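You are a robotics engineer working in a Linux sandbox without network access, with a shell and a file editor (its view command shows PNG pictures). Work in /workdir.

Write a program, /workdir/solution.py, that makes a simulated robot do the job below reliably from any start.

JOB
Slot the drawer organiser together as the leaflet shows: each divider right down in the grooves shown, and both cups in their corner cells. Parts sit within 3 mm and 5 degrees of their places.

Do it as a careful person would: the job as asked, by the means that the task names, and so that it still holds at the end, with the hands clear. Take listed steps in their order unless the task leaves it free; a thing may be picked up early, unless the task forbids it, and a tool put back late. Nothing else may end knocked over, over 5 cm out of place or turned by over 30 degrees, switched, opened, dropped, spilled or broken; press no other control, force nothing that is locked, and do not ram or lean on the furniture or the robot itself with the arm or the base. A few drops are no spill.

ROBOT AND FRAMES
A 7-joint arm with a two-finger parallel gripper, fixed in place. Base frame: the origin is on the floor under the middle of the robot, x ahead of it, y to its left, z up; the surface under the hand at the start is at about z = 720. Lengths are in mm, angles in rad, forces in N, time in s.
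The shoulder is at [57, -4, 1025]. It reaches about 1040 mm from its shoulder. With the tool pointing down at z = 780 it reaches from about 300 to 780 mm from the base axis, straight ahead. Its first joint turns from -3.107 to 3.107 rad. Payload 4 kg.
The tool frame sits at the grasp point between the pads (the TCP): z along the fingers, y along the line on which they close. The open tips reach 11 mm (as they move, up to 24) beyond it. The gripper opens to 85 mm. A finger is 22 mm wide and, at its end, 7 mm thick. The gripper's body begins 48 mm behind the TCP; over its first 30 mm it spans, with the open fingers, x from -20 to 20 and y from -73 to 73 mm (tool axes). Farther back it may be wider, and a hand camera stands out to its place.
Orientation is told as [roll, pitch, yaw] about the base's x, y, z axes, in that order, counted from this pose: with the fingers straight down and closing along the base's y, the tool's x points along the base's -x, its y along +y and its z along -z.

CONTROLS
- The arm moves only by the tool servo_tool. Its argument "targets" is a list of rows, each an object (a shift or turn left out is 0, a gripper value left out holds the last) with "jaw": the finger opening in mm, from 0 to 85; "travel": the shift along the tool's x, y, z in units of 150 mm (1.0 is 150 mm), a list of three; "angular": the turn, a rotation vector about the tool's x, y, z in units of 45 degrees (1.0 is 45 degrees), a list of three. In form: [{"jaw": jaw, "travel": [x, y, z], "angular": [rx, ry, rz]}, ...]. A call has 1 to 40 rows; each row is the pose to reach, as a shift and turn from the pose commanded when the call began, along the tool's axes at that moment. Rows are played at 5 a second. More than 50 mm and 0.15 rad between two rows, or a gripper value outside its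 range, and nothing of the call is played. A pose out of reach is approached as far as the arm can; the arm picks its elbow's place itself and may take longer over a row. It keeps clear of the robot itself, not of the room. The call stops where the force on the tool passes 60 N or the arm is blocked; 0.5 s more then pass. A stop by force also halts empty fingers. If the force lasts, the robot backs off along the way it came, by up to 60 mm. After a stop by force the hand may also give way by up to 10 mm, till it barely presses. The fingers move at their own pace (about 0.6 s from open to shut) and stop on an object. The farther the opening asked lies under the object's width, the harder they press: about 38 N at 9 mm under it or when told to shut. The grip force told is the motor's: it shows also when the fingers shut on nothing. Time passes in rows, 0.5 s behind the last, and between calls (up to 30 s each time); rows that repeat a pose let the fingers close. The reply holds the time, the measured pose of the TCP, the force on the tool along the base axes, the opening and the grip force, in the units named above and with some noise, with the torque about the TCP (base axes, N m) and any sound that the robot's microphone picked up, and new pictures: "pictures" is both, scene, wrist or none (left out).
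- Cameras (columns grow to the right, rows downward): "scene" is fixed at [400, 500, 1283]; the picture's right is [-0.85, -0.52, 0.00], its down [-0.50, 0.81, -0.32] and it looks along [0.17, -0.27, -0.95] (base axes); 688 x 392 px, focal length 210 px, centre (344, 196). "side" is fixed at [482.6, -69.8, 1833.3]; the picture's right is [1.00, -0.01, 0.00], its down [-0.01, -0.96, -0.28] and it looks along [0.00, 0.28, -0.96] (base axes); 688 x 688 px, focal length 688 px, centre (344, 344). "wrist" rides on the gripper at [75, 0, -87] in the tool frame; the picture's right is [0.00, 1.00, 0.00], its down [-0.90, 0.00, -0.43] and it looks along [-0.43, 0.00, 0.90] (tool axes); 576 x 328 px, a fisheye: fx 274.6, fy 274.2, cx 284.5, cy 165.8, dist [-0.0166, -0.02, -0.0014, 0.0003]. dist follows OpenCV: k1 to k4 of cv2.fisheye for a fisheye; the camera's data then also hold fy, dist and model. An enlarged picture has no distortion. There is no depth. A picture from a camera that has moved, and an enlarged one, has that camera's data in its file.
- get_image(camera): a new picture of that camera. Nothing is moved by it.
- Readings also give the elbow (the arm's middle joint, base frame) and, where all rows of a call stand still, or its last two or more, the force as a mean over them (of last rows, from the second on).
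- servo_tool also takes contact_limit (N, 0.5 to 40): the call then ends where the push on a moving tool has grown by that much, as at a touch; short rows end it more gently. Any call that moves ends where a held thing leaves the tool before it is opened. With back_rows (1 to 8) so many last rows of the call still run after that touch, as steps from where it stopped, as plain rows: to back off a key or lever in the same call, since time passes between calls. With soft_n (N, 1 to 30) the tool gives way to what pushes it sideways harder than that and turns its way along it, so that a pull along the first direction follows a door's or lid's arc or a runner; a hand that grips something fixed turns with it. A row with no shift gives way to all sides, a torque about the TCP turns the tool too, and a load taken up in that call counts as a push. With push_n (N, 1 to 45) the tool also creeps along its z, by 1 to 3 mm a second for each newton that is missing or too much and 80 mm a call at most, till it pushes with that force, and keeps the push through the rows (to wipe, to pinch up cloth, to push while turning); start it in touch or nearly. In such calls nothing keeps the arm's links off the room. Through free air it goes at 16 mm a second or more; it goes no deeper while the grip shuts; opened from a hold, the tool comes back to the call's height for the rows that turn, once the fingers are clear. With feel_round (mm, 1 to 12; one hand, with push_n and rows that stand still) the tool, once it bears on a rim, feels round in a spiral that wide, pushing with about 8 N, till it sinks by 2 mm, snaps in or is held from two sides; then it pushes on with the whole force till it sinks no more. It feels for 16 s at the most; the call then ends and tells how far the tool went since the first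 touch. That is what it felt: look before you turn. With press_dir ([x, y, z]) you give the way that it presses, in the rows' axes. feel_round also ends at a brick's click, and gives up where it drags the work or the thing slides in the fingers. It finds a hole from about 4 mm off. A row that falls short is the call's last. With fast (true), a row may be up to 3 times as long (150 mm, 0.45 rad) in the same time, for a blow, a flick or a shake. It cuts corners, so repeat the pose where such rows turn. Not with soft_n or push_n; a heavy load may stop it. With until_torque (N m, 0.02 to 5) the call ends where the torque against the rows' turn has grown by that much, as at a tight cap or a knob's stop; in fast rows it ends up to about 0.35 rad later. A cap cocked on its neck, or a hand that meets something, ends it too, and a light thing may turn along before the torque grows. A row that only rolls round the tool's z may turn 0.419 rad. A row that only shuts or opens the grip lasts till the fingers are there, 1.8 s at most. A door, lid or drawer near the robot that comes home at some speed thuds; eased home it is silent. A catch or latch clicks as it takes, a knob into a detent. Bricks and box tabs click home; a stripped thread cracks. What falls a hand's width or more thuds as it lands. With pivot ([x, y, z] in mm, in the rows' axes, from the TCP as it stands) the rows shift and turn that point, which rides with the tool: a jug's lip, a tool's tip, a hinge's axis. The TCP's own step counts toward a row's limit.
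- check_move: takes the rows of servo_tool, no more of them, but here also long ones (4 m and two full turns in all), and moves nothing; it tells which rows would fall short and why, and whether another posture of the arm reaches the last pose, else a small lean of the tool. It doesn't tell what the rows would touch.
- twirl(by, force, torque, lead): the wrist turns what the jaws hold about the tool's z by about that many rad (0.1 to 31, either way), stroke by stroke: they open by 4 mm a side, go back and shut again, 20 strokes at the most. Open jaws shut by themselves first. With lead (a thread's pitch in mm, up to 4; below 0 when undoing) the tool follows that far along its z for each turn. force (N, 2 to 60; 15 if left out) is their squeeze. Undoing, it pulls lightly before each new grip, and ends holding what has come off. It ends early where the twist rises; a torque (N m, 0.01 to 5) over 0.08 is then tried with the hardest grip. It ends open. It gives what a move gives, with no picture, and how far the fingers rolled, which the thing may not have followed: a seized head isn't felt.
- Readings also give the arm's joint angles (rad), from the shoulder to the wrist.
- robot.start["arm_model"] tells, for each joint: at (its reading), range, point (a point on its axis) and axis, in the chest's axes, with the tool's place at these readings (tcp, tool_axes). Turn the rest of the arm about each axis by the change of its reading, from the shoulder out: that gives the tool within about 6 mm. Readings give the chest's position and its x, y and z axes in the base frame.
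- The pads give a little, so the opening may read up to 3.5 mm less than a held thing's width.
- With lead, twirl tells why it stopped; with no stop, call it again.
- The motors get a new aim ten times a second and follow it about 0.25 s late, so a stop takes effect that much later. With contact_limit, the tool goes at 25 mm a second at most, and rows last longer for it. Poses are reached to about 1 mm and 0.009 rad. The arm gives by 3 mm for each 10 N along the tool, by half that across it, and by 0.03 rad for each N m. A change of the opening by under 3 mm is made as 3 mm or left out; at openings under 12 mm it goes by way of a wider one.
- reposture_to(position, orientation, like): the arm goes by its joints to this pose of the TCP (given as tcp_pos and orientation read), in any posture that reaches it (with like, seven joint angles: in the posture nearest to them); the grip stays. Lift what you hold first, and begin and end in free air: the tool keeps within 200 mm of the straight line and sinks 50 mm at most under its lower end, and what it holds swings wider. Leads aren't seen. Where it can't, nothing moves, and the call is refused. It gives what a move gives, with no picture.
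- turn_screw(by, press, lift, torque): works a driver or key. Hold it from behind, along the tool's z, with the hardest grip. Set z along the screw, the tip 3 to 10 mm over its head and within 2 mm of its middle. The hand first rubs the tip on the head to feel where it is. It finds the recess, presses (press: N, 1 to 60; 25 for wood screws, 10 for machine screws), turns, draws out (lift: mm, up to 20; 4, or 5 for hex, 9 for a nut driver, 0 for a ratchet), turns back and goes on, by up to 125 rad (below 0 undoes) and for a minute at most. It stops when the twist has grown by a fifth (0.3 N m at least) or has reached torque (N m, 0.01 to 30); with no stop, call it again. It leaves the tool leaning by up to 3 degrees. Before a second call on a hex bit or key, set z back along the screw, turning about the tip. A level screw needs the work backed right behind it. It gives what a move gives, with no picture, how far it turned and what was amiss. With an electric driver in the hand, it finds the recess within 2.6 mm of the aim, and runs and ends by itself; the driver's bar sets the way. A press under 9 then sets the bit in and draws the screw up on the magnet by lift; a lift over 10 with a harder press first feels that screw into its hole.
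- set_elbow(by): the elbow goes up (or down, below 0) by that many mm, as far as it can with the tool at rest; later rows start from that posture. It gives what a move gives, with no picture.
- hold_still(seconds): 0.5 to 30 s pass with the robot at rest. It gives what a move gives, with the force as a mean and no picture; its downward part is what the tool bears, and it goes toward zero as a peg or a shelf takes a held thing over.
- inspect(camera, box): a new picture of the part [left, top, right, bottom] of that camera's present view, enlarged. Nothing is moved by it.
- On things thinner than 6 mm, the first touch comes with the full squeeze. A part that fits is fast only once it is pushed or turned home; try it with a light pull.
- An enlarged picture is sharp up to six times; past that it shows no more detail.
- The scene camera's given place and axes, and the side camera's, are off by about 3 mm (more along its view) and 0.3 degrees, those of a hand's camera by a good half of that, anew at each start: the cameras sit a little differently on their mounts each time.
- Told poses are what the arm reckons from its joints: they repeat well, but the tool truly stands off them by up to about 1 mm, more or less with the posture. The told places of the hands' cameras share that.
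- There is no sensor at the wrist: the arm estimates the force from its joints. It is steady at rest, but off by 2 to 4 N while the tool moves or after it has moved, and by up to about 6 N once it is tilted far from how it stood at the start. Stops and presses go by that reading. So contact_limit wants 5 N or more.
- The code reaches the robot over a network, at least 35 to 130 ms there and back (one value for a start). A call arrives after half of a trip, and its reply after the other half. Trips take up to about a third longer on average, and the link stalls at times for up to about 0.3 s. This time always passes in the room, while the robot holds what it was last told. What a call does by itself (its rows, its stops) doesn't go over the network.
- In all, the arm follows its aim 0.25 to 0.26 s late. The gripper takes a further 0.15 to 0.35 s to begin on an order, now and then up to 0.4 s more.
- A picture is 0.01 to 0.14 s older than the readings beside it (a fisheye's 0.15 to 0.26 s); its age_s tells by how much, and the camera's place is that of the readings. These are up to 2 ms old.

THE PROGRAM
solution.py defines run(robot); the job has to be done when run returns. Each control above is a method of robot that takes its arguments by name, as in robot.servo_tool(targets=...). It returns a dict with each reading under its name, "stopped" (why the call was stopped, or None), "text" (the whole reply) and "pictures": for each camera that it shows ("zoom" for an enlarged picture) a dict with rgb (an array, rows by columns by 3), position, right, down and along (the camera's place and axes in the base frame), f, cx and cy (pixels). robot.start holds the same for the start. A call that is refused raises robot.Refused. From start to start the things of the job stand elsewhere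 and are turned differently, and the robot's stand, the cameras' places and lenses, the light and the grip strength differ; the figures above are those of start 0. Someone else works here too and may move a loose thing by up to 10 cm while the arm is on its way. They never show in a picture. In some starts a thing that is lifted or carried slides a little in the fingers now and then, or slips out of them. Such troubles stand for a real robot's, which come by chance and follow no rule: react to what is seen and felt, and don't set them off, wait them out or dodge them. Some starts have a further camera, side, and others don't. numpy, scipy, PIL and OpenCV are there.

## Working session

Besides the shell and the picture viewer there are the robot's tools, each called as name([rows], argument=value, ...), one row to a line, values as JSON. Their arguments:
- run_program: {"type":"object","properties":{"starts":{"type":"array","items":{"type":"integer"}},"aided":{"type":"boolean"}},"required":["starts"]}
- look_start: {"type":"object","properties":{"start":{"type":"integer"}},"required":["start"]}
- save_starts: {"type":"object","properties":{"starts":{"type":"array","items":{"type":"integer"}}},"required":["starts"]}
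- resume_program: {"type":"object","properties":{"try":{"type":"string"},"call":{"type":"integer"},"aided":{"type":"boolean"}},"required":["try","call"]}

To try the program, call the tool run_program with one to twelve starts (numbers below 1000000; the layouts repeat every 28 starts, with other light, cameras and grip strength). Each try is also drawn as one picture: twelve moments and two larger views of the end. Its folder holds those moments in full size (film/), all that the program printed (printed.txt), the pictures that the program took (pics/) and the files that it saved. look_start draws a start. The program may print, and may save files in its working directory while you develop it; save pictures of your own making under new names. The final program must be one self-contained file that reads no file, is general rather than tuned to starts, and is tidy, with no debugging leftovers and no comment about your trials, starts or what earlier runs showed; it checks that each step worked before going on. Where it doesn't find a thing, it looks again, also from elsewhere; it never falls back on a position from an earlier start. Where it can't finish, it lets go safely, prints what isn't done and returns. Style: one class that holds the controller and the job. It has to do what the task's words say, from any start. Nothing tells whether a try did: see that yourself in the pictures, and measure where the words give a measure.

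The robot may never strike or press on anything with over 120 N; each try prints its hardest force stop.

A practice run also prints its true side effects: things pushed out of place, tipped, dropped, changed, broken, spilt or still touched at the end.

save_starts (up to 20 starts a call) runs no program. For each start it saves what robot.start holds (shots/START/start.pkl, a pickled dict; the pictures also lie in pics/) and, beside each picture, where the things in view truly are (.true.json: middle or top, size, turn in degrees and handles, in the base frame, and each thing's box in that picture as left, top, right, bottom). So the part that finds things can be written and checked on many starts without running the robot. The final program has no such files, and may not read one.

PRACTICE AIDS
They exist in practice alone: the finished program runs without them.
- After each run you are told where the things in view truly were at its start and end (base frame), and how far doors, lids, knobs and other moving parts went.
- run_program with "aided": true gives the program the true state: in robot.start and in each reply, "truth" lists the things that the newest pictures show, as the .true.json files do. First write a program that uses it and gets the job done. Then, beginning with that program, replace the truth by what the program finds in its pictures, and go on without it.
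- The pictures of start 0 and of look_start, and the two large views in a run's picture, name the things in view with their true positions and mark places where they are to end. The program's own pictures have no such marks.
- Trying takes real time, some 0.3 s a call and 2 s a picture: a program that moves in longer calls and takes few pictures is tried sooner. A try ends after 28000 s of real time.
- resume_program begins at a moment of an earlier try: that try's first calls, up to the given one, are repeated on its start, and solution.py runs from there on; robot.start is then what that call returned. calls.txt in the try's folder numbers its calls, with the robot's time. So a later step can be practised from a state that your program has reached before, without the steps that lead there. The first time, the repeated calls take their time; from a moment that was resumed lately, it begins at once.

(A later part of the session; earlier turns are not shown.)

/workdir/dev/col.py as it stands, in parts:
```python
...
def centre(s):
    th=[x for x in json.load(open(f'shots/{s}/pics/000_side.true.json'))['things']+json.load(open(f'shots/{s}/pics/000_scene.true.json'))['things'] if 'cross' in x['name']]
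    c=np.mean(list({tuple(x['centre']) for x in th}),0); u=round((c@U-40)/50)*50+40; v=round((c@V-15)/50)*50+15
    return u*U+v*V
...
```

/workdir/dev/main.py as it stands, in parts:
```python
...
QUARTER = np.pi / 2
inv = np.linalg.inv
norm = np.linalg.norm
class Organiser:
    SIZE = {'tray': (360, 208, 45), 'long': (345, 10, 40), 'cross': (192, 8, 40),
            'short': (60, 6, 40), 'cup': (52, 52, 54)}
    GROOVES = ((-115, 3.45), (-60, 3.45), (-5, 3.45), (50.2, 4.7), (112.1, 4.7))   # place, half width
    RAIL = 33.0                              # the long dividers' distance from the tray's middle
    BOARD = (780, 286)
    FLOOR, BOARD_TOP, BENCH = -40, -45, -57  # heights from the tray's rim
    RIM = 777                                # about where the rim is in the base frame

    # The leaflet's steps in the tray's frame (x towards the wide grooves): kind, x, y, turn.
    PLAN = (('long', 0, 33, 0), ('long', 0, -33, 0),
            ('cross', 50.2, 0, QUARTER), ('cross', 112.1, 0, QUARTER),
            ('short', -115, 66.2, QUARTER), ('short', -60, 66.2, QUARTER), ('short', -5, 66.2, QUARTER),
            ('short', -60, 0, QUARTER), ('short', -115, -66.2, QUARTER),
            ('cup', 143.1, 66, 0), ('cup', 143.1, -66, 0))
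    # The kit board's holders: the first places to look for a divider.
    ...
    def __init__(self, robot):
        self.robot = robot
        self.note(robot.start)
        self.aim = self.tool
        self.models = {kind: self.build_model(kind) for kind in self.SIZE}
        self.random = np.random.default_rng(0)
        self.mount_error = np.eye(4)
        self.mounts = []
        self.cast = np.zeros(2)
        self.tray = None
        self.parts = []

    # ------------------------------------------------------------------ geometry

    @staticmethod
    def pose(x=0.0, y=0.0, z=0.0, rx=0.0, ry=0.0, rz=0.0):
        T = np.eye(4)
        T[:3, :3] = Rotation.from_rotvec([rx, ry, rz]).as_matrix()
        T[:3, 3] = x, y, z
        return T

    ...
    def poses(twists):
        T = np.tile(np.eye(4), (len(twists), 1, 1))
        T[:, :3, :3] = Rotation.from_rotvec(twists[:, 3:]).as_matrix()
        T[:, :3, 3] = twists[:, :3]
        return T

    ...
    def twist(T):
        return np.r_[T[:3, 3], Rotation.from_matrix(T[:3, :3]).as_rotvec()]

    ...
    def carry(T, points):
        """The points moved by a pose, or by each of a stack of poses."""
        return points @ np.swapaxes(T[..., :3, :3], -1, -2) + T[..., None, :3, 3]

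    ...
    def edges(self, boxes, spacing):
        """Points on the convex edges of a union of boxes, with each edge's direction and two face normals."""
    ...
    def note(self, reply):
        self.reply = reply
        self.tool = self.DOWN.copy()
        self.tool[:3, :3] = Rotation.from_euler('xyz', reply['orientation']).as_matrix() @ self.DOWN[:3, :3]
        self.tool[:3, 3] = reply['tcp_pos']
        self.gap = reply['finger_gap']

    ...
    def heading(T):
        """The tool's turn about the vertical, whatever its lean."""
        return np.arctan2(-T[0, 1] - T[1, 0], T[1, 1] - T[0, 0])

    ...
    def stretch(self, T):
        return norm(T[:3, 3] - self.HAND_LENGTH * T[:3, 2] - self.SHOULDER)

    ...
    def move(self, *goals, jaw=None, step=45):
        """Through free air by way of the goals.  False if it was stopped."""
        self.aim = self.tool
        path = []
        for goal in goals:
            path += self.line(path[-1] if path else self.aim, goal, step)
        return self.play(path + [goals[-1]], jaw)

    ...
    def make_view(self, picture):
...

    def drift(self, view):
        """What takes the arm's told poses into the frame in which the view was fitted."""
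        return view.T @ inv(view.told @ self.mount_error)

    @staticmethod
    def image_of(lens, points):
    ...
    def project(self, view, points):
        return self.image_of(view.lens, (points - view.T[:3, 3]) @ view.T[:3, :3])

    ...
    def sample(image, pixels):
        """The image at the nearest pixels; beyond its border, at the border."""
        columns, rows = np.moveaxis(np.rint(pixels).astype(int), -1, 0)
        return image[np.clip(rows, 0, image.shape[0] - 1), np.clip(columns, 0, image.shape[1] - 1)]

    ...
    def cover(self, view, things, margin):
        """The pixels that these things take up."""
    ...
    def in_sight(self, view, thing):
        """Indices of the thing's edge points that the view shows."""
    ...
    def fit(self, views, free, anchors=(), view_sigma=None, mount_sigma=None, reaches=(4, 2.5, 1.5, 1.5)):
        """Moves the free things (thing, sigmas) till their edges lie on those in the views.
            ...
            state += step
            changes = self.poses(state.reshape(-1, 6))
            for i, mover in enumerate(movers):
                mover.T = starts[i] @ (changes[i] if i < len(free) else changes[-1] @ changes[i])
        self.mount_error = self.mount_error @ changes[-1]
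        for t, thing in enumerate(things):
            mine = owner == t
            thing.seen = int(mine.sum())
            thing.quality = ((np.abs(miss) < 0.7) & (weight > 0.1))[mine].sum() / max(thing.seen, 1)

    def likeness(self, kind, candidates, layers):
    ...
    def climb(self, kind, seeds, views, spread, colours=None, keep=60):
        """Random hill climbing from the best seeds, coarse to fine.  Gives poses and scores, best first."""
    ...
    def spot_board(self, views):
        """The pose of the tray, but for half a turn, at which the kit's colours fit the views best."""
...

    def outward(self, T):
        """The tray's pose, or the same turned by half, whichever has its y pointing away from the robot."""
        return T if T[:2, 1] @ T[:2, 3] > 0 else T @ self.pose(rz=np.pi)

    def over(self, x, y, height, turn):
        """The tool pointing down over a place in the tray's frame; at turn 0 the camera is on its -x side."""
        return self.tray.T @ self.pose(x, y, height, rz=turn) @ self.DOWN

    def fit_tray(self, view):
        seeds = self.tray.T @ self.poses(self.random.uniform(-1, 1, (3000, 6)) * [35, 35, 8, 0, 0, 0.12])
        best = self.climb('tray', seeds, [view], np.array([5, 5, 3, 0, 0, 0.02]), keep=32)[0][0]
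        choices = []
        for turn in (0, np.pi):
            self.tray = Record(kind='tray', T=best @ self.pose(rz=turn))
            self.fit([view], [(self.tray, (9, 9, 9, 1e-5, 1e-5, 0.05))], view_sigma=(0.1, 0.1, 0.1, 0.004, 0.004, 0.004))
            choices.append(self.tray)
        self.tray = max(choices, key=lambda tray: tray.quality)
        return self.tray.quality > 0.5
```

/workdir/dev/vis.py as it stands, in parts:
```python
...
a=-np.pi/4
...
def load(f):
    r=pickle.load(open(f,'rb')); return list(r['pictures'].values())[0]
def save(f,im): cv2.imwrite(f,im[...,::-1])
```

View /workdir/v/a.png

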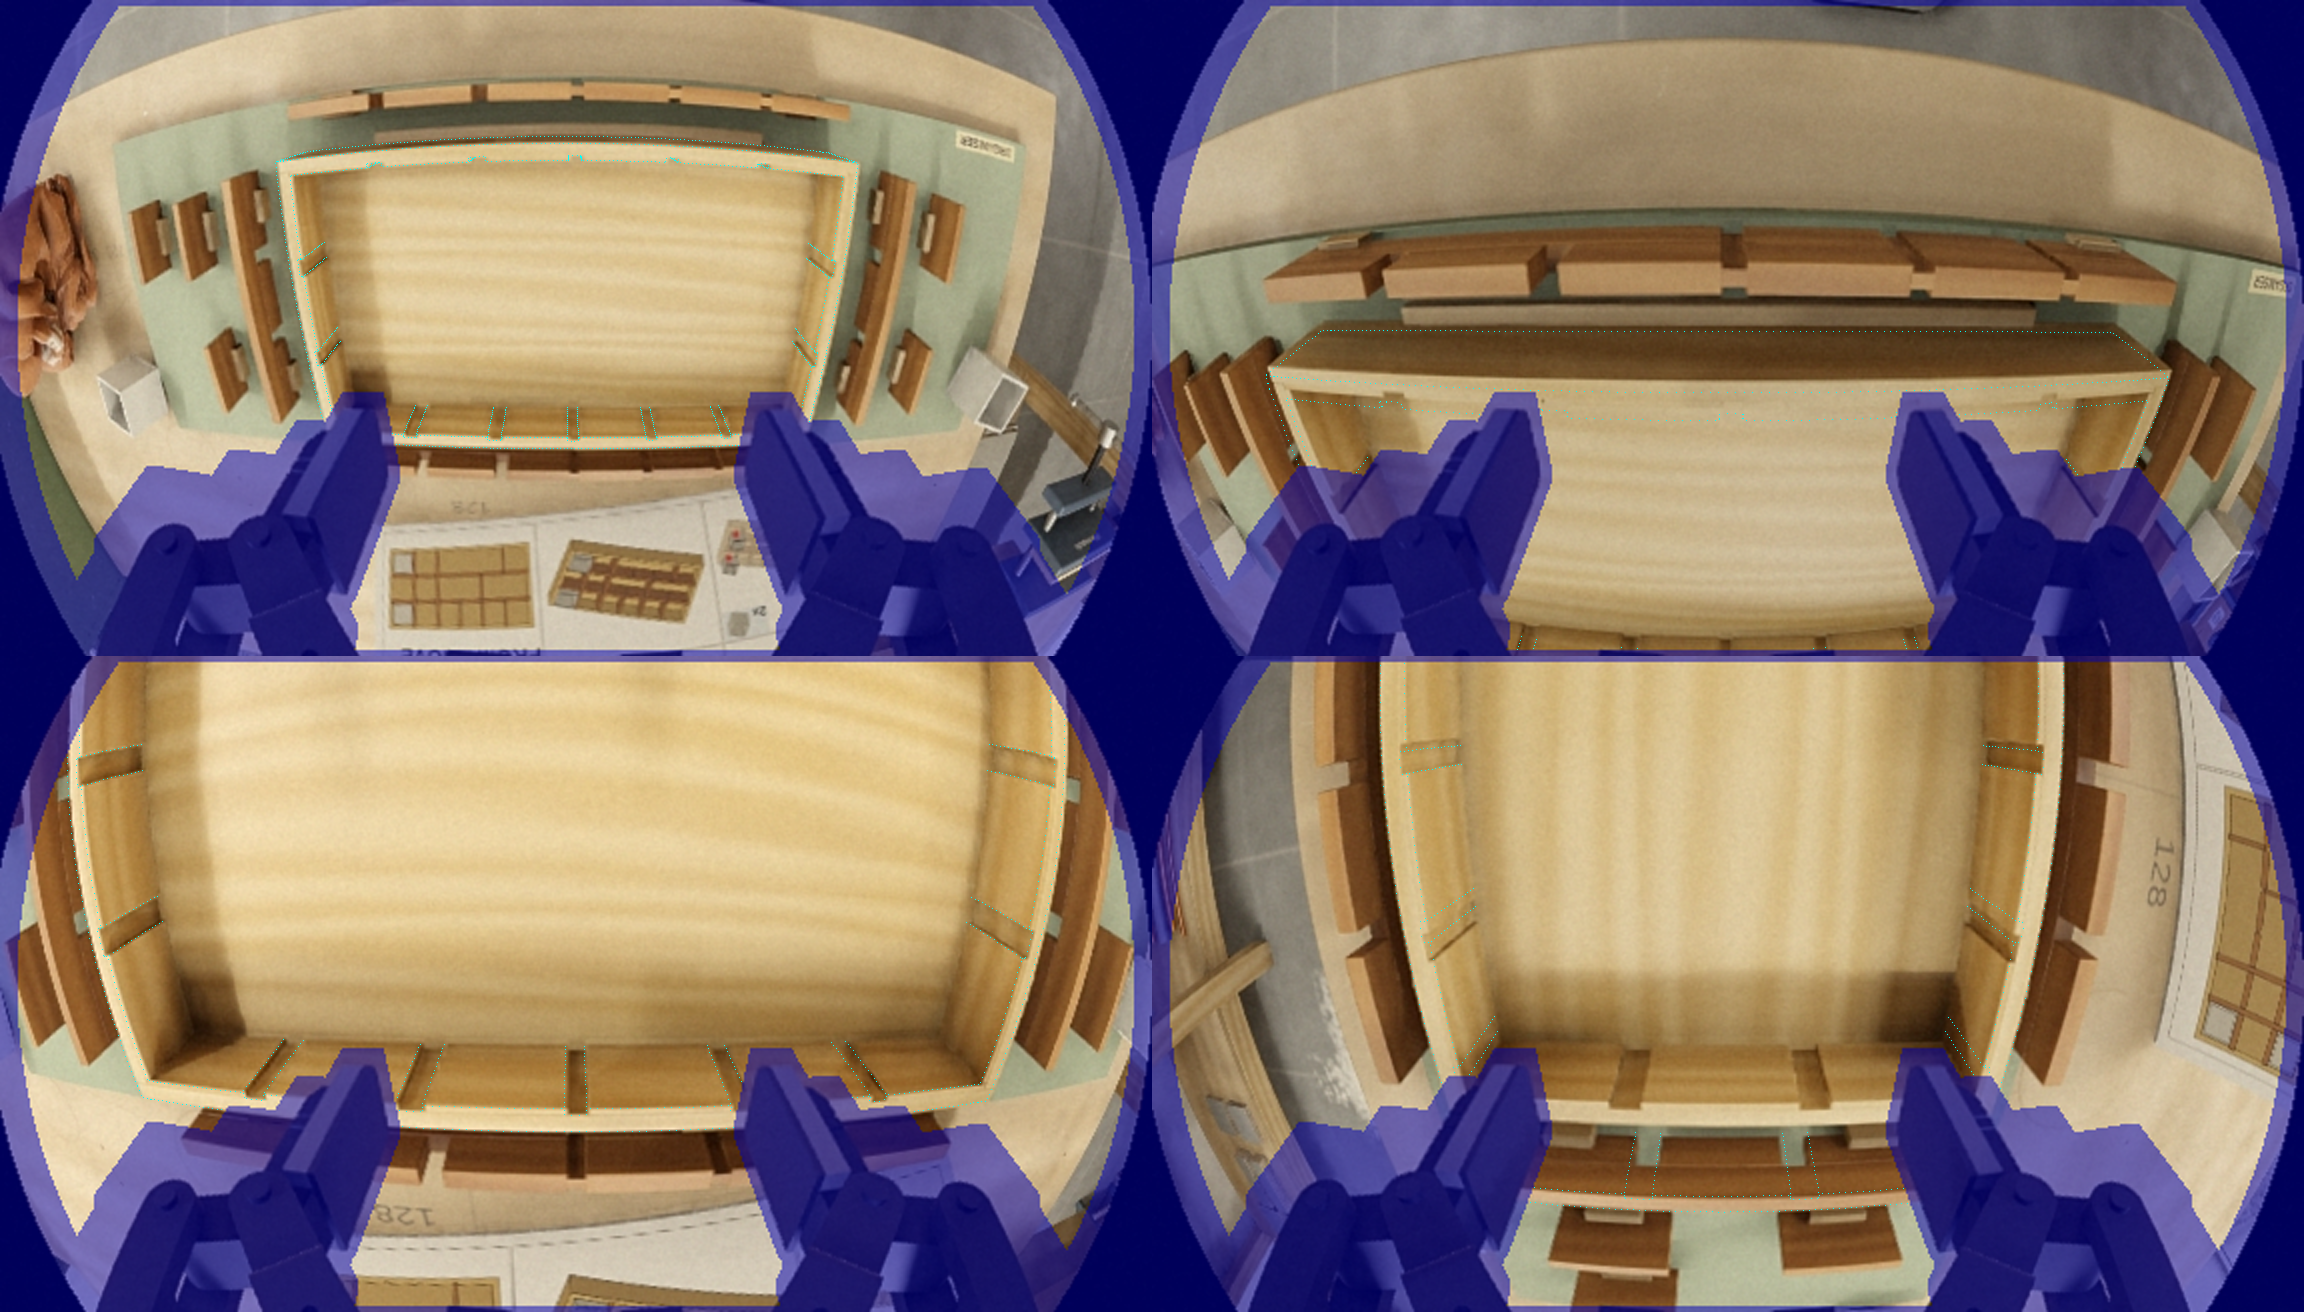

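```bash
cd /workdir && cat dev/ex2.py dev/ex3.py | head -70; cat runs/007_start6/printed.txt | grep '^#' | head -30 | cut -c1-200; grep -E "^==|cup" lay.txt | grep -v "no tray" | awk '{printf "%s ", $0; if (/^==/) printf "\n"}' | head -0; cat lay.py
```

```text
def run(robot):
    b=B(robot)
    c=np.array([569.22,229.81,0]); a=-np.pi/4
    U=np.array([np.cos(a),np.sin(a),0]); V=np.array([-np.sin(a),np.cos(a),0]); Z=np.array([0,0,1.])
    P=lambda u,v,z:c+u*U+v*V+z*Z
    def look(name,u,v,h,yaw,half=130):
        # camera straight above (u,v), at height h
        R=down(yaw); p=P(u,v,h)-R@np.array([75,0,-87.])
        b.go(p,R,pictures='none')
        b.keep(name,robot.get_image(camera='wrist'))
        b.keep(name+'_z',robot.inspect(camera='wrist',box=[284-half,0,284+half,min(2*half,200)]))
    yu=-np.pi/4; yv=-3*np.pi/4
    b.go(P(-100,0,950),down(yu),pictures='none')
    look('t1',-200,0,900,yu)
    look('t2',-290,0,900,yu)
    look('t3',-135,100,900,yu)
    look('t4',-20,100,900,yu)
    look('t5',100,100,900,yu)
    look('t6',150,0,900,yu)
    look('t7',100,-110,900,yu)
    look('t8',-130,-110,900,yu)
    look('s1',-90,-85,900,yv)
    look('s2',90,-85,900,yv)
    look('s3',-200,50,900,yv)
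    look('s4',200,50,900,yv)
    b.go(P(0,0,950),down(yv),pictures='none')
    b.keep('o1',robot.get_image(camera='wrist'))
    b.go(P(-350,50,850),down(yv),pictures='none')
    b.keep('cup1',robot.get_image(camera='wrist'))
    b.keep('cup1_z',robot.inspect(camera='wrist',box=[200,30,420,250]))
def run(robot):
    b=B(robot)
    c=np.array([569.22,229.81,0]); a=-np.pi/4
    U=np.array([np.cos(a),np.sin(a),0]); V=np.array([-np.sin(a),np.cos(a),0]); Z=np.array([0,0,1.])
    P=lambda u,v,z:c+u*U+v*V+z*Z
    yu=-np.pi/4; yv=-3*np.pi/4
    N=dict(pictures='none')
    b.go(P(0,-134,900),down(yu),**N)
    for j in (85,60,40,24,14,0):
        b.go(jaw=j,hold=3,**N); b.keep('jaw%d'%j,robot.get_image(camera='wrist'))
    b.go(jaw=26,hold=3,**N)
    print('--- small steps')
    for k in range(3): b.go(**N)
    for k in range(5): b.go(b.p+[0.2,0,0],**N)
    for k in range(5): b.go(b.p+[-0.2,0,0],**N)
    for k in range(4): b.go(b.p+[0,0.3,0],**N)
    for k in range(4): b.go(b.p+[0,-0.3,0],**N)
    for k in range(4): b.go(b.p+[0,0,-2],**N)
    for k in (1,2,3,4,3,2,1,0):
        b.go(R=down(yu+0.001*k),**N); p=robot.get_image(camera='wrist')['pictures']['wrist']; print(k,p['position'],p['right'],np.arctan2(p['right'][1],p['right'][0]))
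    print('--- grasp')
    b.go(P(0,-134,820),down(yu),**N)
    b.keep('pre',robot.get_image(camera='wrist'))
    b.go(P(0,-134,776),step=10,**N)
    b.keep('pre2',robot.get_image(camera='wrist'))
    r=b.go(jaw=0,hold=4,**N); print(r['text'])
    b.keep('grip',robot.get_image(camera='wrist'))
    b.go(P(0,-134,830),step=10,**N)
    b.keep('lift',robot.get_image(camera='wrist'))
    r=b.go(P(0,-33.3,825),step=20,**N); print(r['truth'][0])
    b.keep('hover',robot.get_image(camera='wrist'))
    b.keep('hover_z',robot.inspect(camera='wrist',box=[184,0,384,200]))
    b.keep('hover_s',robot.inspect(camera='side',box=[220,200,480,420]))
    for z in (822,820,818,816,814,812,808):
        r=b.go(P(0,-33.3,z),**N); print(r['moment'])
    r=b.go(P(0,-33.3,779),step=4,contact_limit=10,**N); print(r['text'])
    r=b.keep('end',robot.get_image(camera='wrist')); print([t for t in r['truth'] if 'long' in t['name']])
    b.keep('end_s',robot.inspect(camera='side',box=[220,200,480,420]))
# 1 [-2.900e-01 -3.311e+01  8.238e+02] [0.7057 0.7085 0.002 ] 0.7873780787851388
# 2 [-1.500e-01 -3.297e+01  8.235e+02] [0.7058 0.7084 0.0016] 0.7872366565883806
# 3 [-2.200e-01 -3.304e+01  8.241e+02] [0.7058 0.7084 0.0021] 0.7872366565883806
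# 4 [-3.600e-01 -3.333e+01  8.243e+02] [0.7058 0.7084 0.0015] 0.7872366565883806
# 3 [-2.200e-01 -3.304e+01  8.240e+02] [0.7058 0.7084 0.0017] 0.7872366565883806
# 2 [-2.200e-01 -3.290e+01  8.239e+02] [0.7058 0.7084 0.0017] 0.7872366565883806
# 1 [-6.400e-01 -3.347e+01  8.239e+02] [0.7058 0.7084 0.0016] 0.7872366565883806
# 0 [-3.600e-01 -3.347e+01  8.240e+02] [0.7058 0.7085 0.0016] 0.787307232703754
# 0 0 0 [-1.500e-01 -3.311e+01  8.243e+02] [-5.700e-01 -3.326e+01  8.119e+02] [0.004, 0.0, -0.786] [-0.6, 0.1, -1.7] [0.03, -0.12, -0.1] None
# 0 0.5 0 [-3.600e-01 -3.304e+01  8.239e+02] [-2.900e-01 -3.255e+01  8.118e+02] [0.002, 0.0, -0.784] [-0.4, 0.9, -0.7] [-0.13, 0.06, -0.1] None
# 0 1 0 [-8.000e-02 -3.248e+01  8.239e+02] [-3.600e-01 -3.234e+01  8.120e+02] [0.004, 0.0, -0.785] [-0.1, -0.6, -1.2] [0.06, 0.12, 0.01] None
# 0 1.5 0 [ 1.300e-01 -3.170e+01  8.235e+02] [-7.100e-01 -3.156e+01  8.125e+02] [0.002, -0.005, -0.784] [-0.4, 0.4, -0.5] [-0.22, -0.24, -0.02] None
# 0 2 0 [-1.000e-02 -3.113e+01  8.236e+02] [-2.200e-01 -3.106e+01  8.123e+02] [0.001, -0.004, -0.787] [-1.1, 0.6, -0.2] [-0.33, 0.04, -0.11] None
# 0 -0.5 0 [-8.000e-02 -3.304e+01  8.239e+02] [-4.300e-01 -3.326e+01  8.125e+02] [0.003, 0.0, -0.784] [-0.2, 1.5, -0.6] [-0.03, 0.04, 0.03] None
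# 0 -1 0 [-4.300e-01 -3.396e+01  8.240e+02] [-4.300e-01 -3.354e+01  8.120e+02] [0.003, -0.002, -0.784] [-0.3, 0.7, -1.1] [-0.07, -0.2, -0.1] None
# 0 -1.5 0 [ -0.86 -34.67 824.3 ] [-5.000e-01 -3.389e+01  8.121e+02] [0.0, -0.007, -0.783] [1.8, 0.3, 0.2] [0.0, -0.08, 0.03] None
# 0 -2 0 [-5.700e-01 -3.481e+01  8.239e+02] [-8.000e-02 -3.460e+01  8.119e+02] [-0.002, -0.007, -0.787] [-0.1, -0.2, 0.2] [-0.02, -0.16, -0.09] None
# 0.5 0 0 [ 5.600e-01 -3.311e+01  8.236e+02] [ 3.500e-01 -3.318e+01  8.122e+02] [0.002, 0.0, -0.78] [-0.3, 0.3, 0.4] [0.04, 0.05, -0.09] None
# 1 0 0 [ 7.000e-01 -3.340e+01  8.239e+02] [ 4.200e-01 -3.255e+01  8.123e+02] [0.002, 0.0, -0.78] [-0.4, 1.0, -0.9] [-0.07, -0.06, -0.12] None
# 1.5 0 0 [  0.91 -33.04 823.6 ] [ 5.600e-01 -3.326e+01  8.124e+02] [0.002, 0.002, -0.782] [-0.2, 1.6, -1.1] [-0.2, -0.07, -0.03] None
# -0.5 0 0 [-6.400e-01 -3.333e+01  8.241e+02] [-7.100e-01 -3.326e+01  8.117e+02] [0.002, 0.003, -0.78] [0.5, 0.6, -1.0] [-0.09, 0.09, -0.08] None
# -1 0 0 [-7.800e-01 -3.318e+01  8.240e+02] [ -0.86 -32.97 811.7 ] [0.002, 0.003, -0.78] [0.9, -1.1, -0.7] [0.12, 0.15, -0.14] None
# -1.5 0 0 [ -1.07 -32.9  824.8 ] [ -1.07 -32.62 813.  ] [-0.002, 0.005, -0.784] [2.5, -2.3, 0.3] [0.22, 0.2, -0.01] None
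# 0 0 0.004 [-4.300e-01 -3.269e+01  8.236e+02] [-3.600e-01 -3.333e+01  8.118e+02] [-0.002, 0.002, -0.784] [0.2, 0.1, 0.4] [-0.03, -0.12, -0.05] None
# 0 0 0.008 [-4.300e-01 -3.326e+01  8.242e+02] [-3.600e-01 -3.318e+01  8.124e+02] [-0.002, 0.003, -0.777] [0.0, 0.8, -0.5] [-0.09, 0.1, -0.18] None
# 0 0 -0.004 [-8.000e-02 -3.361e+01  8.246e+02] [-5.000e-01 -3.290e+01  8.117e+02] [-0.002, 0.001, -0.789] [-0.5, 0.7, -0.9] [-0.13, -0.04, -0.22] None
# 0 0 -0.008 [-2.200e-01 -3.304e+01  8.239e+02] [-2.200e-01 -3.290e+01  8.122e+02] [-0.002, 0.001, -0.789] [-1.3, 0.5, -0.5] [-0.03, -0.17, 0.01] None
# 0 0 0 [-5.700e-01 -3.311e+01  8.238e+02] [-5.700e-01 -3.283e+01  8.122e+02] [-0.003, 0.001, -0.789] [-0.7, 0.8, -2.2] [-0.16, -0.07, -0.01] None
import json,glob,pickle,numpy as np
for s in range(28):
    th={}
    for c in ['scene','wrist','side']:
        try: t=json.load(open(f'shots/{s}/pics/000_{c}.true.json'))['things']
        except Exception as e: continue
        for x in t: th[(x['name'],tuple(x.get('centre',[0])))]=x
    d=pickle.load(open(f'shots/{s}/start.pkl','rb'))
    cr=[x for x in th.values() if 'cross' in x['name']]
    c=np.mean([x['centre'] for x in cr],0)
    print('==',s,'c',c, len(cr), len(th))
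    a=np.radians(-45); R=np.array([[np.cos(a),np.sin(a)],[-np.sin(a),np.cos(a)]])
    nom={'cross divider':[(228,0),(-228,0)],'long divider':[(0,134),(0,-134)],'short divider':[(-280,60),(-280,-55),(280,60),(280,-55),(335,-55)],'bamboo drawer tray':[(0,0)],'organiser kit board':[(0,0)]}
    for x in sorted(th.values(),key=lambda x:x['name']):
        if 'size' not in x: print('   ',x); continue
        p=R@(np.array(x['centre'][:2])-c[:2])
        if x['name'] in nom and min(np.hypot(*(p-q)) for q in nom[x['name']])<2.5 and x['tilt']==0 and x['yaw']==-45: continue
        print('   ',x['name'],np.round(p),x['centre'][2],x['size'],(x['yaw']+45+180)%360-180,x['tilt'], 'r=%.0f'%np.hypot(*x['centre'][:2]))
```

```bash
cd /workdir && python - <<'EOF'
s=open('dev/main.py').read()
head=s[:s.index("    def outward(self, T):")]
head=head.replace("""        self.tray = None
        self.parts = []
""","""        self.tray = None
        self.parts = []
        self.held = None
        self.hold = np.eye(4)                # the held part's pose in the tool's frame
        self.drift = np.eye(4)               # takes the arm's told poses to where the last view shows them
""")
head=head.replace('''    def drift(self, view):
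        """What takes the arm's told poses into the frame in which the view was fitted."""
        return view.T @ inv(view.told @ self.mount_error)

''','')
head=head.replace("""            thing.quality = ((np.abs(miss) < 0.7) & (weight > 0.1))[mine].sum() / max(thing.seen, 1)
""","""            met = ((np.abs(miss) < 0.7) & (weight > 0.1))[mine]
            ways = self.models[thing.kind].edges.way[np.concatenate([np.zeros(0, int)] + [c for _, i, c in sight if i == t])]
            lengthwise = ways[:, 0] != 0
            thing.quality = (met.sum() + 4 * met[~lengthwise].sum()) / max(len(met) + 4 * (~lengthwise).sum(), 1)
""")
tail='''    def over(self, x, y, height, turn):
        """The tool pointing down over a place in the tray's frame; at turn 0 the camera is on its -x side."""
        return self.tray.T @ self.pose(x, y, height, rz=turn) @ self.DOWN

    def viewpoint(self, x, y, height, turn):
        """The same, swung about that place towards the robot till it is in reach."""
        T, place = self.over(x, y, height, turn), self.pose(*self.over(x, y, 0, 0)[:3, 3])
        swing = place @ self.pose(rz=self.bearing(place)) @ self.pose(ry=-0.03) @ self.pose(rz=-self.bearing(place)) @ inv(place)
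        for _ in range(30):
            if self.stretch(T) < self.ARM_LENGTH - 20:
                break
            T = swing @ T
        return T

    def unwind(self, bearing):
        """High up and near the robot, takes the posture that leaves every joint room for the job."""
        high = lambda angle, turn: self.pose(rz=angle) @ self.pose(480, 0, 1090, rz=turn) @ self.DOWN
        joints = self.reply['joint angles']
        if joints[1] > 0 and abs(joints[2]) < QUARTER:
            self.move(high(bearing, np.pi))
            return
        self.move(high(self.bearing(self.tool), self.heading(self.tool) - self.bearing(self.tool)))
        goal = high(bearing, np.pi)
        try:
            self.note(self.robot.reposture_to(position=list(goal[:3, 3]), orientation=[0, 0, self.heading(goal)],
                                              like=[bearing, 0.3, 0, 1.4, 0, 1.4, 0]))
        except self.robot.Refused:
            self.move(goal)

    def fit_tray(self, view, guess):
        """Seeks the tray round the guess; its uneven grooves tell which way round it is."""
        seeds = guess @ self.poses(self.random.uniform(-1, 1, (3000, 6)) * [40, 40, 5, 0, 0, 0.15])
        best = self.climb('tray', seeds, [view], np.array([5, 5, 3, 0, 0, 0.02]), keep=32)[0][0]
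        choices = []
        for turn in (0, np.pi):
            self.tray = Record(kind='tray', T=best @ self.pose(rz=turn))
            view.T = view.told
            self.fit([view], [(self.tray, (9, 9, 9, 1e-5, 1e-5, 0.05))], view_sigma=(0.1, 0.1, 0.1, 0.004, 0.004, 0.004))
            choices.append(self.tray)
        self.tray = max(choices, key=lambda tray: tray.quality)
        return self.tray.quality > 0.55

    def find_tray(self):
        scene = self.make_view(self.robot.start['pictures']['scene'])
        guess = self.spot_board([scene, self.look()])
        self.unwind(self.bearing(guess))
        for bearing in (self.bearing(guess), 0.5, 0, 1, -0.5, -1):
            self.move(self.pose(rz=bearing) @ self.pose(560, 0, 1080, rz=np.pi) @ self.DOWN @ self.pose(ry=0.35), jaw=85)
            view = self.look()
            for views in ([view, scene], [view]):
                if self.fit_tray(view, self.spot_board(views)):
                    return
        raise RuntimeError('the tray was not found')

    def survey(self):
        """Views from several sides fix the tray, the camera's place on the hand and its colour cast."""
        views = []
        for x, y, height, turn in ((0, 50, 250, -QUARTER), (230, 60, 160, -QUARTER), (130, 0, 160, 0),
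                                   (-130, 0, 160, 0), (-230, 60, 160, -QUARTER)):
            self.move(self.viewpoint(x, y, height, turn), jaw=85)
            views.append(self.look())
        self.tray.T[2, 3] = self.RIM
        self.fit(views, [(self.tray, (9, 9, 0.5, 1e-5, 1e-5, 0.05))], view_sigma=self.VIEW_SIGMA,
                 mount_sigma=(2, 2, 2, 0.004, 0.004, 0.004), reaches=(6, 4, 2.5, 1.5, 1.5, 1.5))
        if self.tray.quality < 0.55:
            raise RuntimeError('the tray does not look as expected')
        bare = self.carry(self.tray.T, np.array([(side * x, y, self.BOARD_TOP) for side in (-1, 1)
                                                 for x in range(260, 380, 10) for y in (-125, -115, -5, 5, 115)]))
        tints = []
        for view in views:
            pixels = self.project(view, bare)
            tints += list(self.sample(view.tint, pixels)[self.sample(view.usable, pixels) > 0])
        self.cast = np.median(tints, axis=0) - self.BOARD_TINT
        self.find_parts(views)

    # ------------------------------------------------------------------ finding the parts

    def colour_share(self, part, views):
        shares = []
        for view in views:
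            pixels = self.project(view, self.carry(part.T, self.models[part.kind].core))
            shares += list(self.sample(self.colour(view, part.kind), pixels)[self.sample(view.usable, pixels) > 0])
        return sum(shares) / (len(shares) + 1)

    def refine(self, part, views, sigma, shifts=(0,)):
        """Fits the part from some places along its length, a long one both ways round.  True if it is there."""
        start, fits = part.T, []
        for shift in shifts:
            for turn in (0, np.pi)[:1 + (part.kind == 'long')]:
                part.T = start @ self.pose(shift, rz=turn)
                self.fit(views, [(part, sigma)])
                fits.append((part.quality, part.T))
            if max(quality for quality, _ in fits) > 0.8:
                break
        part.quality, part.T = max(fits, key=lambda fit: fit[0])
        if part.quality > 0.5 and part.seen > 20 and self.colour_share(part, views) > 0.5:
            return True
        part.T = start
        return False

    def seek(self, kind, views):
        """A part of that kind that is not known yet, anywhere round the kit, or None."""
        colours = [self.colour(view, kind) * ~self.cover(view, self.parts, 2) for view in views]
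        places = self.random.uniform(-1, 1, (60000, 3)) * [560, 260, 0] + [0, 0, -25]
        votes = seen = 0
        for view, colour in zip(views, colours):
            pixels = self.project(view, self.carry(self.tray.T, places))
            shown = self.sample(view.usable, pixels).astype(int)
            votes, seen = votes + shown * self.sample(colour, pixels), seen + shown
        places = places[votes > 0.6 * seen]
        if not len(places):
            return None
        twists = np.zeros((8000, 6))
        twists[:, :2] = self.random.choice(places, len(twists))[:, :2]
        twists[:, 2] = self.random.choice([self.BOARD_TOP, self.BENCH], len(twists)) + self.SIZE[kind][2]
        twists[:, 5] = self.random.uniform(-np.pi, np.pi, len(twists))
        seeds = self.tray.T @ self.poses(twists)
        if kind == 'cup':
            tilts = self.random.normal(size=twists.shape) * [0, 0, 0, 0.15, 0.15, 0]
            seeds = seeds @ self.pose(z=-27) @ self.poses(tilts) @ self.pose(z=27)
            spread, sigma = (5, 5, 5, 0.12, 0.12, 0.15), (3, 3, 3, 0.1, 0.1, 0.1)
        else:
            spread, sigma = (8, 4, 2, 0, 0, 8 / self.SIZE[kind][0]), (5, 3, 2, 0.01, 0.01, 0.05)
        tried = []
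        for T in self.climb(kind, seeds, views, np.array(spread), colours, keep=96)[0]:
            if all(norm(T[:3, 3] - other) > 4 for other in tried):
                tried.append(T[:3, 3])
                part = Record(kind=kind, T=T, step=None)
                apart = all(norm(T[:3, 3] - other.T[:3, 3]) > 15 for other in self.parts)
                if apart and self.refine(part, views, sigma, (0, -4, 4)):
                    self.parts.append(part)
                    return part
        return None

    def find_parts(self, views):
        for kind, x, y, turn in self.HOLDERS:
            part = Record(kind=kind, T=self.tray.T @ self.pose(x, y, self.BOARD_TOP + 40, rz=turn), step=None)
            if self.refine(part, views, (3, 2, 0.5, 0.005, 0.005, 0.02)):
                self.parts.append(part)
        for kind in ('long', 'cross', 'short', 'cup'):
            while sum(part.kind == kind for part in self.parts) < sum(step[0] == kind for step in self.PLAN):
                if not self.seek(kind, views):
                    break
'''
head=head.replace("    BOARD = (780, 286)\n","    BOARD = (780, 286)\n    BOARD_TINT = (-0.015, -0.21)             # log red / green and log blue / green in white light\n")
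open('dev/main.py','w').write(head+tail)
EOF
cat > dev/hooks.py <<'EOF'


# ---- dev hooks ----
import pickle, time, traceback
np.set_printoptions(suppress=True, linewidth=200, precision=2)
class Dev(Organiser):
    n = 0
    def rel(self, T):
        t = self.twist(inv(self.tray.T) @ T); return '[%.1f %.1f %.1f | %.1f %.1f %.2f]' % (*t[:3], *np.degrees(t[3:]))
    def look(self):
        v = super().look(); self.n += 1; v.n = self.n
        pickle.dump(dict(pic=v.lens, tool=self.tool, gap=self.gap, mount=self.mount_error, mounts=self.mounts, cast=self.cast, tray=self.tray, parts=self.parts,
                         held=self.held, hold=self.hold, joints=self.reply['joint angles']), open('v%03d.pkl' % self.n, 'wb'))
        return v
    def play(self, path, jaw=None, **o):
        ok = super().play(path, jaw, **o)
        if not ok: print('  stop:', self.reply['stopped'], self.reply['wrist_force'], self.reply['tcp_pos'])
        return ok
def run(robot):
    o = Dev(robot); t = time.time()
    print('joints', o.reply['joint angles'])
    try:
        o.find_tray(); print('tray', o.n, o.twist(o.tray.T), o.tray.quality, o.reply['joint angles'])
        o.survey(); print('tray', o.twist(o.tray.T), round(o.tray.quality, 2), 'mount', o.twist(o.mount_error) * [1, 1, 1, 1e3, 1e3, 1e3], 'cast', o.cast, o.reply['joint angles'])
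        print(' '.join('%s%.2f' % (p.kind[0], p.quality) for p in o.parts), len(o.parts), round(time.time() - t))
        for p in o.parts[-2:]: print(p.kind, o.rel(p.T))
    except Exception: traceback.print_exc()
EOF
cat > dev/mk.sh <<'EOF'
#!/bin/sh
cd /workdir && cat dev/main.py dev/${1:-hooks}.py > solution.py && python -m py_compile solution.py && echo built
EOF
chmod +x dev/mk.sh; dev/mk.sh
```

```text
built
```

run_program(starts=[1,9], aided=true)

```text
start 1: the program ran to its end; ended at 33 s after 15 calls; force stops 0; side effects: none; picture: runs/008_start1/film.png
truly, at the start (base frame, mm): long divider middle [368.0, 241.0, 752.0], turned -45.0 degrees; cross divider middle [302.0, 497.0, 752.0], turned -45.0 degrees; square cup middle [285.0, 653.0, 759.0], turned 108.0 degrees; long divider middle [558.0, 431.0, 752.0], turned -45.0 degrees; cross divider middle [624.0, 175.0, 752.0], turned -45.0 degrees; square cup middle [750.0, 134.0, 759.0], turned -45.0 degrees; short divider middle [308.0, 576.0, 752.0], turned -45.0 degrees; short divider middle [226.0, 495.0, 752.0], turned -45.0 degrees; short divider middle [704.0, 180.0, 752.0], turned -45.0 degrees; short divider middle [622.0, 99.0, 752.0], turned -45.0 degrees; short divider middle [661.0, 60.0, 752.0], turned -45.0 degrees
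truly, at the end (base frame, mm): long divider middle [368.0, 241.0, 752.0], turned -45.0 degrees; cross divider middle [302.0, 497.0, 752.0], turned -45.0 degrees; square cup middle [285.0, 653.0, 759.0], turned 108.0 degrees; long divider middle [558.0, 431.0, 752.0], turned -45.0 degrees; cross divider middle [624.0, 175.0, 752.0], turned -45.0 degrees; square cup middle [750.0, 134.0, 759.0], turned -45.0 degrees; short divider middle [308.0, 576.0, 752.0], turned -45.0 degrees; short divider middle [226.0, 495.0, 752.0], turned -45.0 degrees; short divider middle [704.0, 180.0, 752.0], turned -45.0 degrees; short divider middle [622.0, 99.0, 752.0], turned -45.0 degrees; short divider middle [661.0, 60.0, 752.0], turned -45.0 degrees; bamboo drawer tray middle [463.0, 336.0, 754.0], turned -45.0 degrees; organiser kit board middle [463.0, 336.0, 732.0], turned -45.0 degrees; organiser leaflet middle [704.0, 540.0, 853.0], turned -46.0 degrees
joints [2.128, -0.744, 1.447, 1.504, 0.745, 1.702, 2.538]
tray 2 [465.38 336.32 779.17  -0.    -0.    -0.79] 0.6900872678451555 [0.787, 0.246, -0.019, 1.525, 0.044, 1.023, -0.117]
tray [464.24 336.32 777.03  -0.    -0.    -0.78] 0.79 mount [ 0.64  0.6   0.8   1.16 -4.18 -1.55] cast [0. 0.] [1.075, 0.813, -0.03, 0.967, 0.026, 1.365, -0.314]
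l0.76 l0.67 c0.85 c0.90 s0.86 s0.75 s0.89 s0.82 s0.85 c0.89 c0.78 11 25
cup [-350.5 97.4 8.8 | 0.2 -0.1 -26.81]
cup [345.3 59.8 9.6 | 0.4 -0.3 90.18]

start 9: the program ran to its end; ended at 33 s after 16 calls; force stops 0; side effects: none; picture: runs/008_start9/film.png
truly, at the start (base frame, mm): long divider middle [368.0, 170.0, 752.0], turned -45.0 degrees; cross divider middle [302.0, 426.0, 752.0], turned -45.0 degrees; square cup middle [224.0, 608.0, 754.0], turned -6.0 degrees; long divider middle [587.0, 379.0, 740.0], turned 138.0 degrees; cross divider middle [624.0, 104.0, 752.0], turned -45.0 degrees; square cup middle [779.0, 66.0, 759.0], turned 168.0 degrees; short divider middle [308.0, 506.0, 752.0], turned -45.0 degrees; short divider middle [226.0, 424.0, 752.0], turned -45.0 degrees; short divider middle [704.0, 109.0, 752.0], turned -45.0 degrees; short divider middle [622.0, 28.0, 752.0], turned -45.0 degrees; short divider middle [661.0, -11.0, 752.0], turned -45.0 degrees; orange t-shirt middle [830.0, -156.0, 764.0], its own corners (two of the hem, then the upper outer ends) [[770.0, -228.0, 723.0], [825.0, -136.0, 722.0], [864.0, -304.0, 732.0], [740.0, -163.0, 721.0]], the middle of its top edge [931.0, -101.0, 725.0], 12% lying open
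truly, at the end (base frame, mm): long divider middle [368.0, 170.0, 752.0], turned -45.0 degrees; cross divider middle [302.0, 426.0, 752.0], turned -45.0 degrees; square cup middle [224.0, 608.0, 754.0], turned -6.0 degrees; long divider middle [587.0, 379.0, 740.0], turned 138.0 degrees; cross divider middle [624.0, 104.0, 752.0], turned -45.0 degrees; square cup middle [779.0, 66.0, 759.0], turned 168.0 degrees; short divider middle [308.0, 506.0, 752.0], turned -45.0 degrees; short divider middle [226.0, 424.0, 752.0], turned -45.0 degrees; short divider middle [704.0, 109.0, 752.0], turned -45.0 degrees; short divider middle [622.0, 28.0, 752.0], turned -45.0 degrees; short divider middle [661.0, -11.0, 752.0], turned -45.0 degrees; bamboo drawer tray middle [463.0, 265.0, 754.0], turned -45.0 degrees; organiser kit board middle [463.0, 265.0, 732.0], turned -45.0 degrees; organiser leaflet middle [755.0, 460.0, 853.0], turned -49.0 degrees
joints [0.094, 0.504, 0.703, 1.412, -0.326, 1.342, -2.52]
tray 2 [463.15 263.91 781.1    0.    -0.    -0.78] 0.5722013170272813 [0.522, 0.241, -0.168, 1.534, 0.091, 1.025, -0.138]
tray [463.72 265.21 777.23  -0.     0.    -0.78] 0.72 mount [ 0.23 -1.64  3.25  0.56 -4.05 -0.78] cast [-0.05  0.02] [0.93, 0.661, -0.171, 1.267, 0.11, 1.227, -0.319]
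l0.65 c0.81 c0.87 s0.86 s0.74 s0.93 s0.79 s0.81 l0.65 c0.87 10 28
long [7.3 168.1 -17.4 | -0.2 1.1 -176.99]
cup [-418.3 73.5 4.6 | -4.1 -13.8 38.23]
```

```bash
cd /workdir && ls runs/008_start9 && cat > dev/off.py <<'EOF'
import sys,time,pickle,glob; sys.path.insert(0,'dev')
from main import *
from col import centre
from vis import save
np.set_printoptions(suppress=True, linewidth=200, precision=2)
TR=lambda s: Organiser.pose(*centre(s%28)[:2],777,rz=-np.pi/4)
class Fake:
    def __init__(s,start): s.start=start
    def get_image(s,camera): return {'pictures':{'wrist':s.pic}}
def mk(s): 
    return Organiser(Fake(pickle.load(open(f'shots/{s%28}/start.pkl','rb'))))
def rec(run,n): return pickle.load(open(f'runs/{run}/v{n:03d}.pkl','rb'))
def feed(o,run,n,state=False):
    d=rec(run,n); o.robot.pic=d['pic']; o.tool=d['tool']; o.gap=d['gap']
    if state:
        o.mount_error=d['mount']; o.mounts=d['mounts']; o.cast=d['cast']; o.tray=d['tray']; o.parts=d['parts']; o.held=d['held']; o.hold=d['hold']
    return o.look()
def rel(o,T):
    t = o.twist(inv(o.tray.T) @ T); return '[%.1f %.1f %.1f | %.1f %.1f %.2f]' % (*t[:3], *np.degrees(t[3:]))
def draw(o,view,things,k=1.5,box=None):
    im=np.asarray(view.lens['rgb']).copy(); im[view.usable==0]=im[view.usable==0]//4*3+np.uint8([0,0,40])
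    im=cv2.resize(im,None,fx=k,fy=k,interpolation=cv2.INTER_CUBIC)
    for t in things:
        ch=o.in_sight(view,t); q=(o.project(view,o.carry(t.T,o.models[t.kind].edges.point[ch]))+.5)*k-.5
        for x,y in np.rint(q).astype(int):
            if k>=3: cv2.circle(im,(int(x),int(y)),1,(0,255,255),-1)
            else: im[y,x]=(0,255,255)
    if box: im=im[int(box[1]*k):int(box[3]*k),int(box[0]*k):int(box[2]*k)]
    return im
def grid(f,ims,c=2):
    while len(ims)%c: ims.append(ims[0]*0)
    save(f,np.vstack([np.hstack(ims[i:i+c]) for i in range(0,len(ims),c)]))
EOF
cat > dev/t3.py <<'EOF'
from off import *
o=mk(9); grid('v/a.png',[draw(o,feed(o,'008_start9',n),[],1.25) for n in range(2,8)])
EOF
python dev/t3.py
```

```text
calls.txt
film
film.png
pics
printed.txt
solution.py
v001.pkl
v002.pkl
v003.pkl
v004.pkl
v005.pkl
v006.pkl
v007.pkl
```

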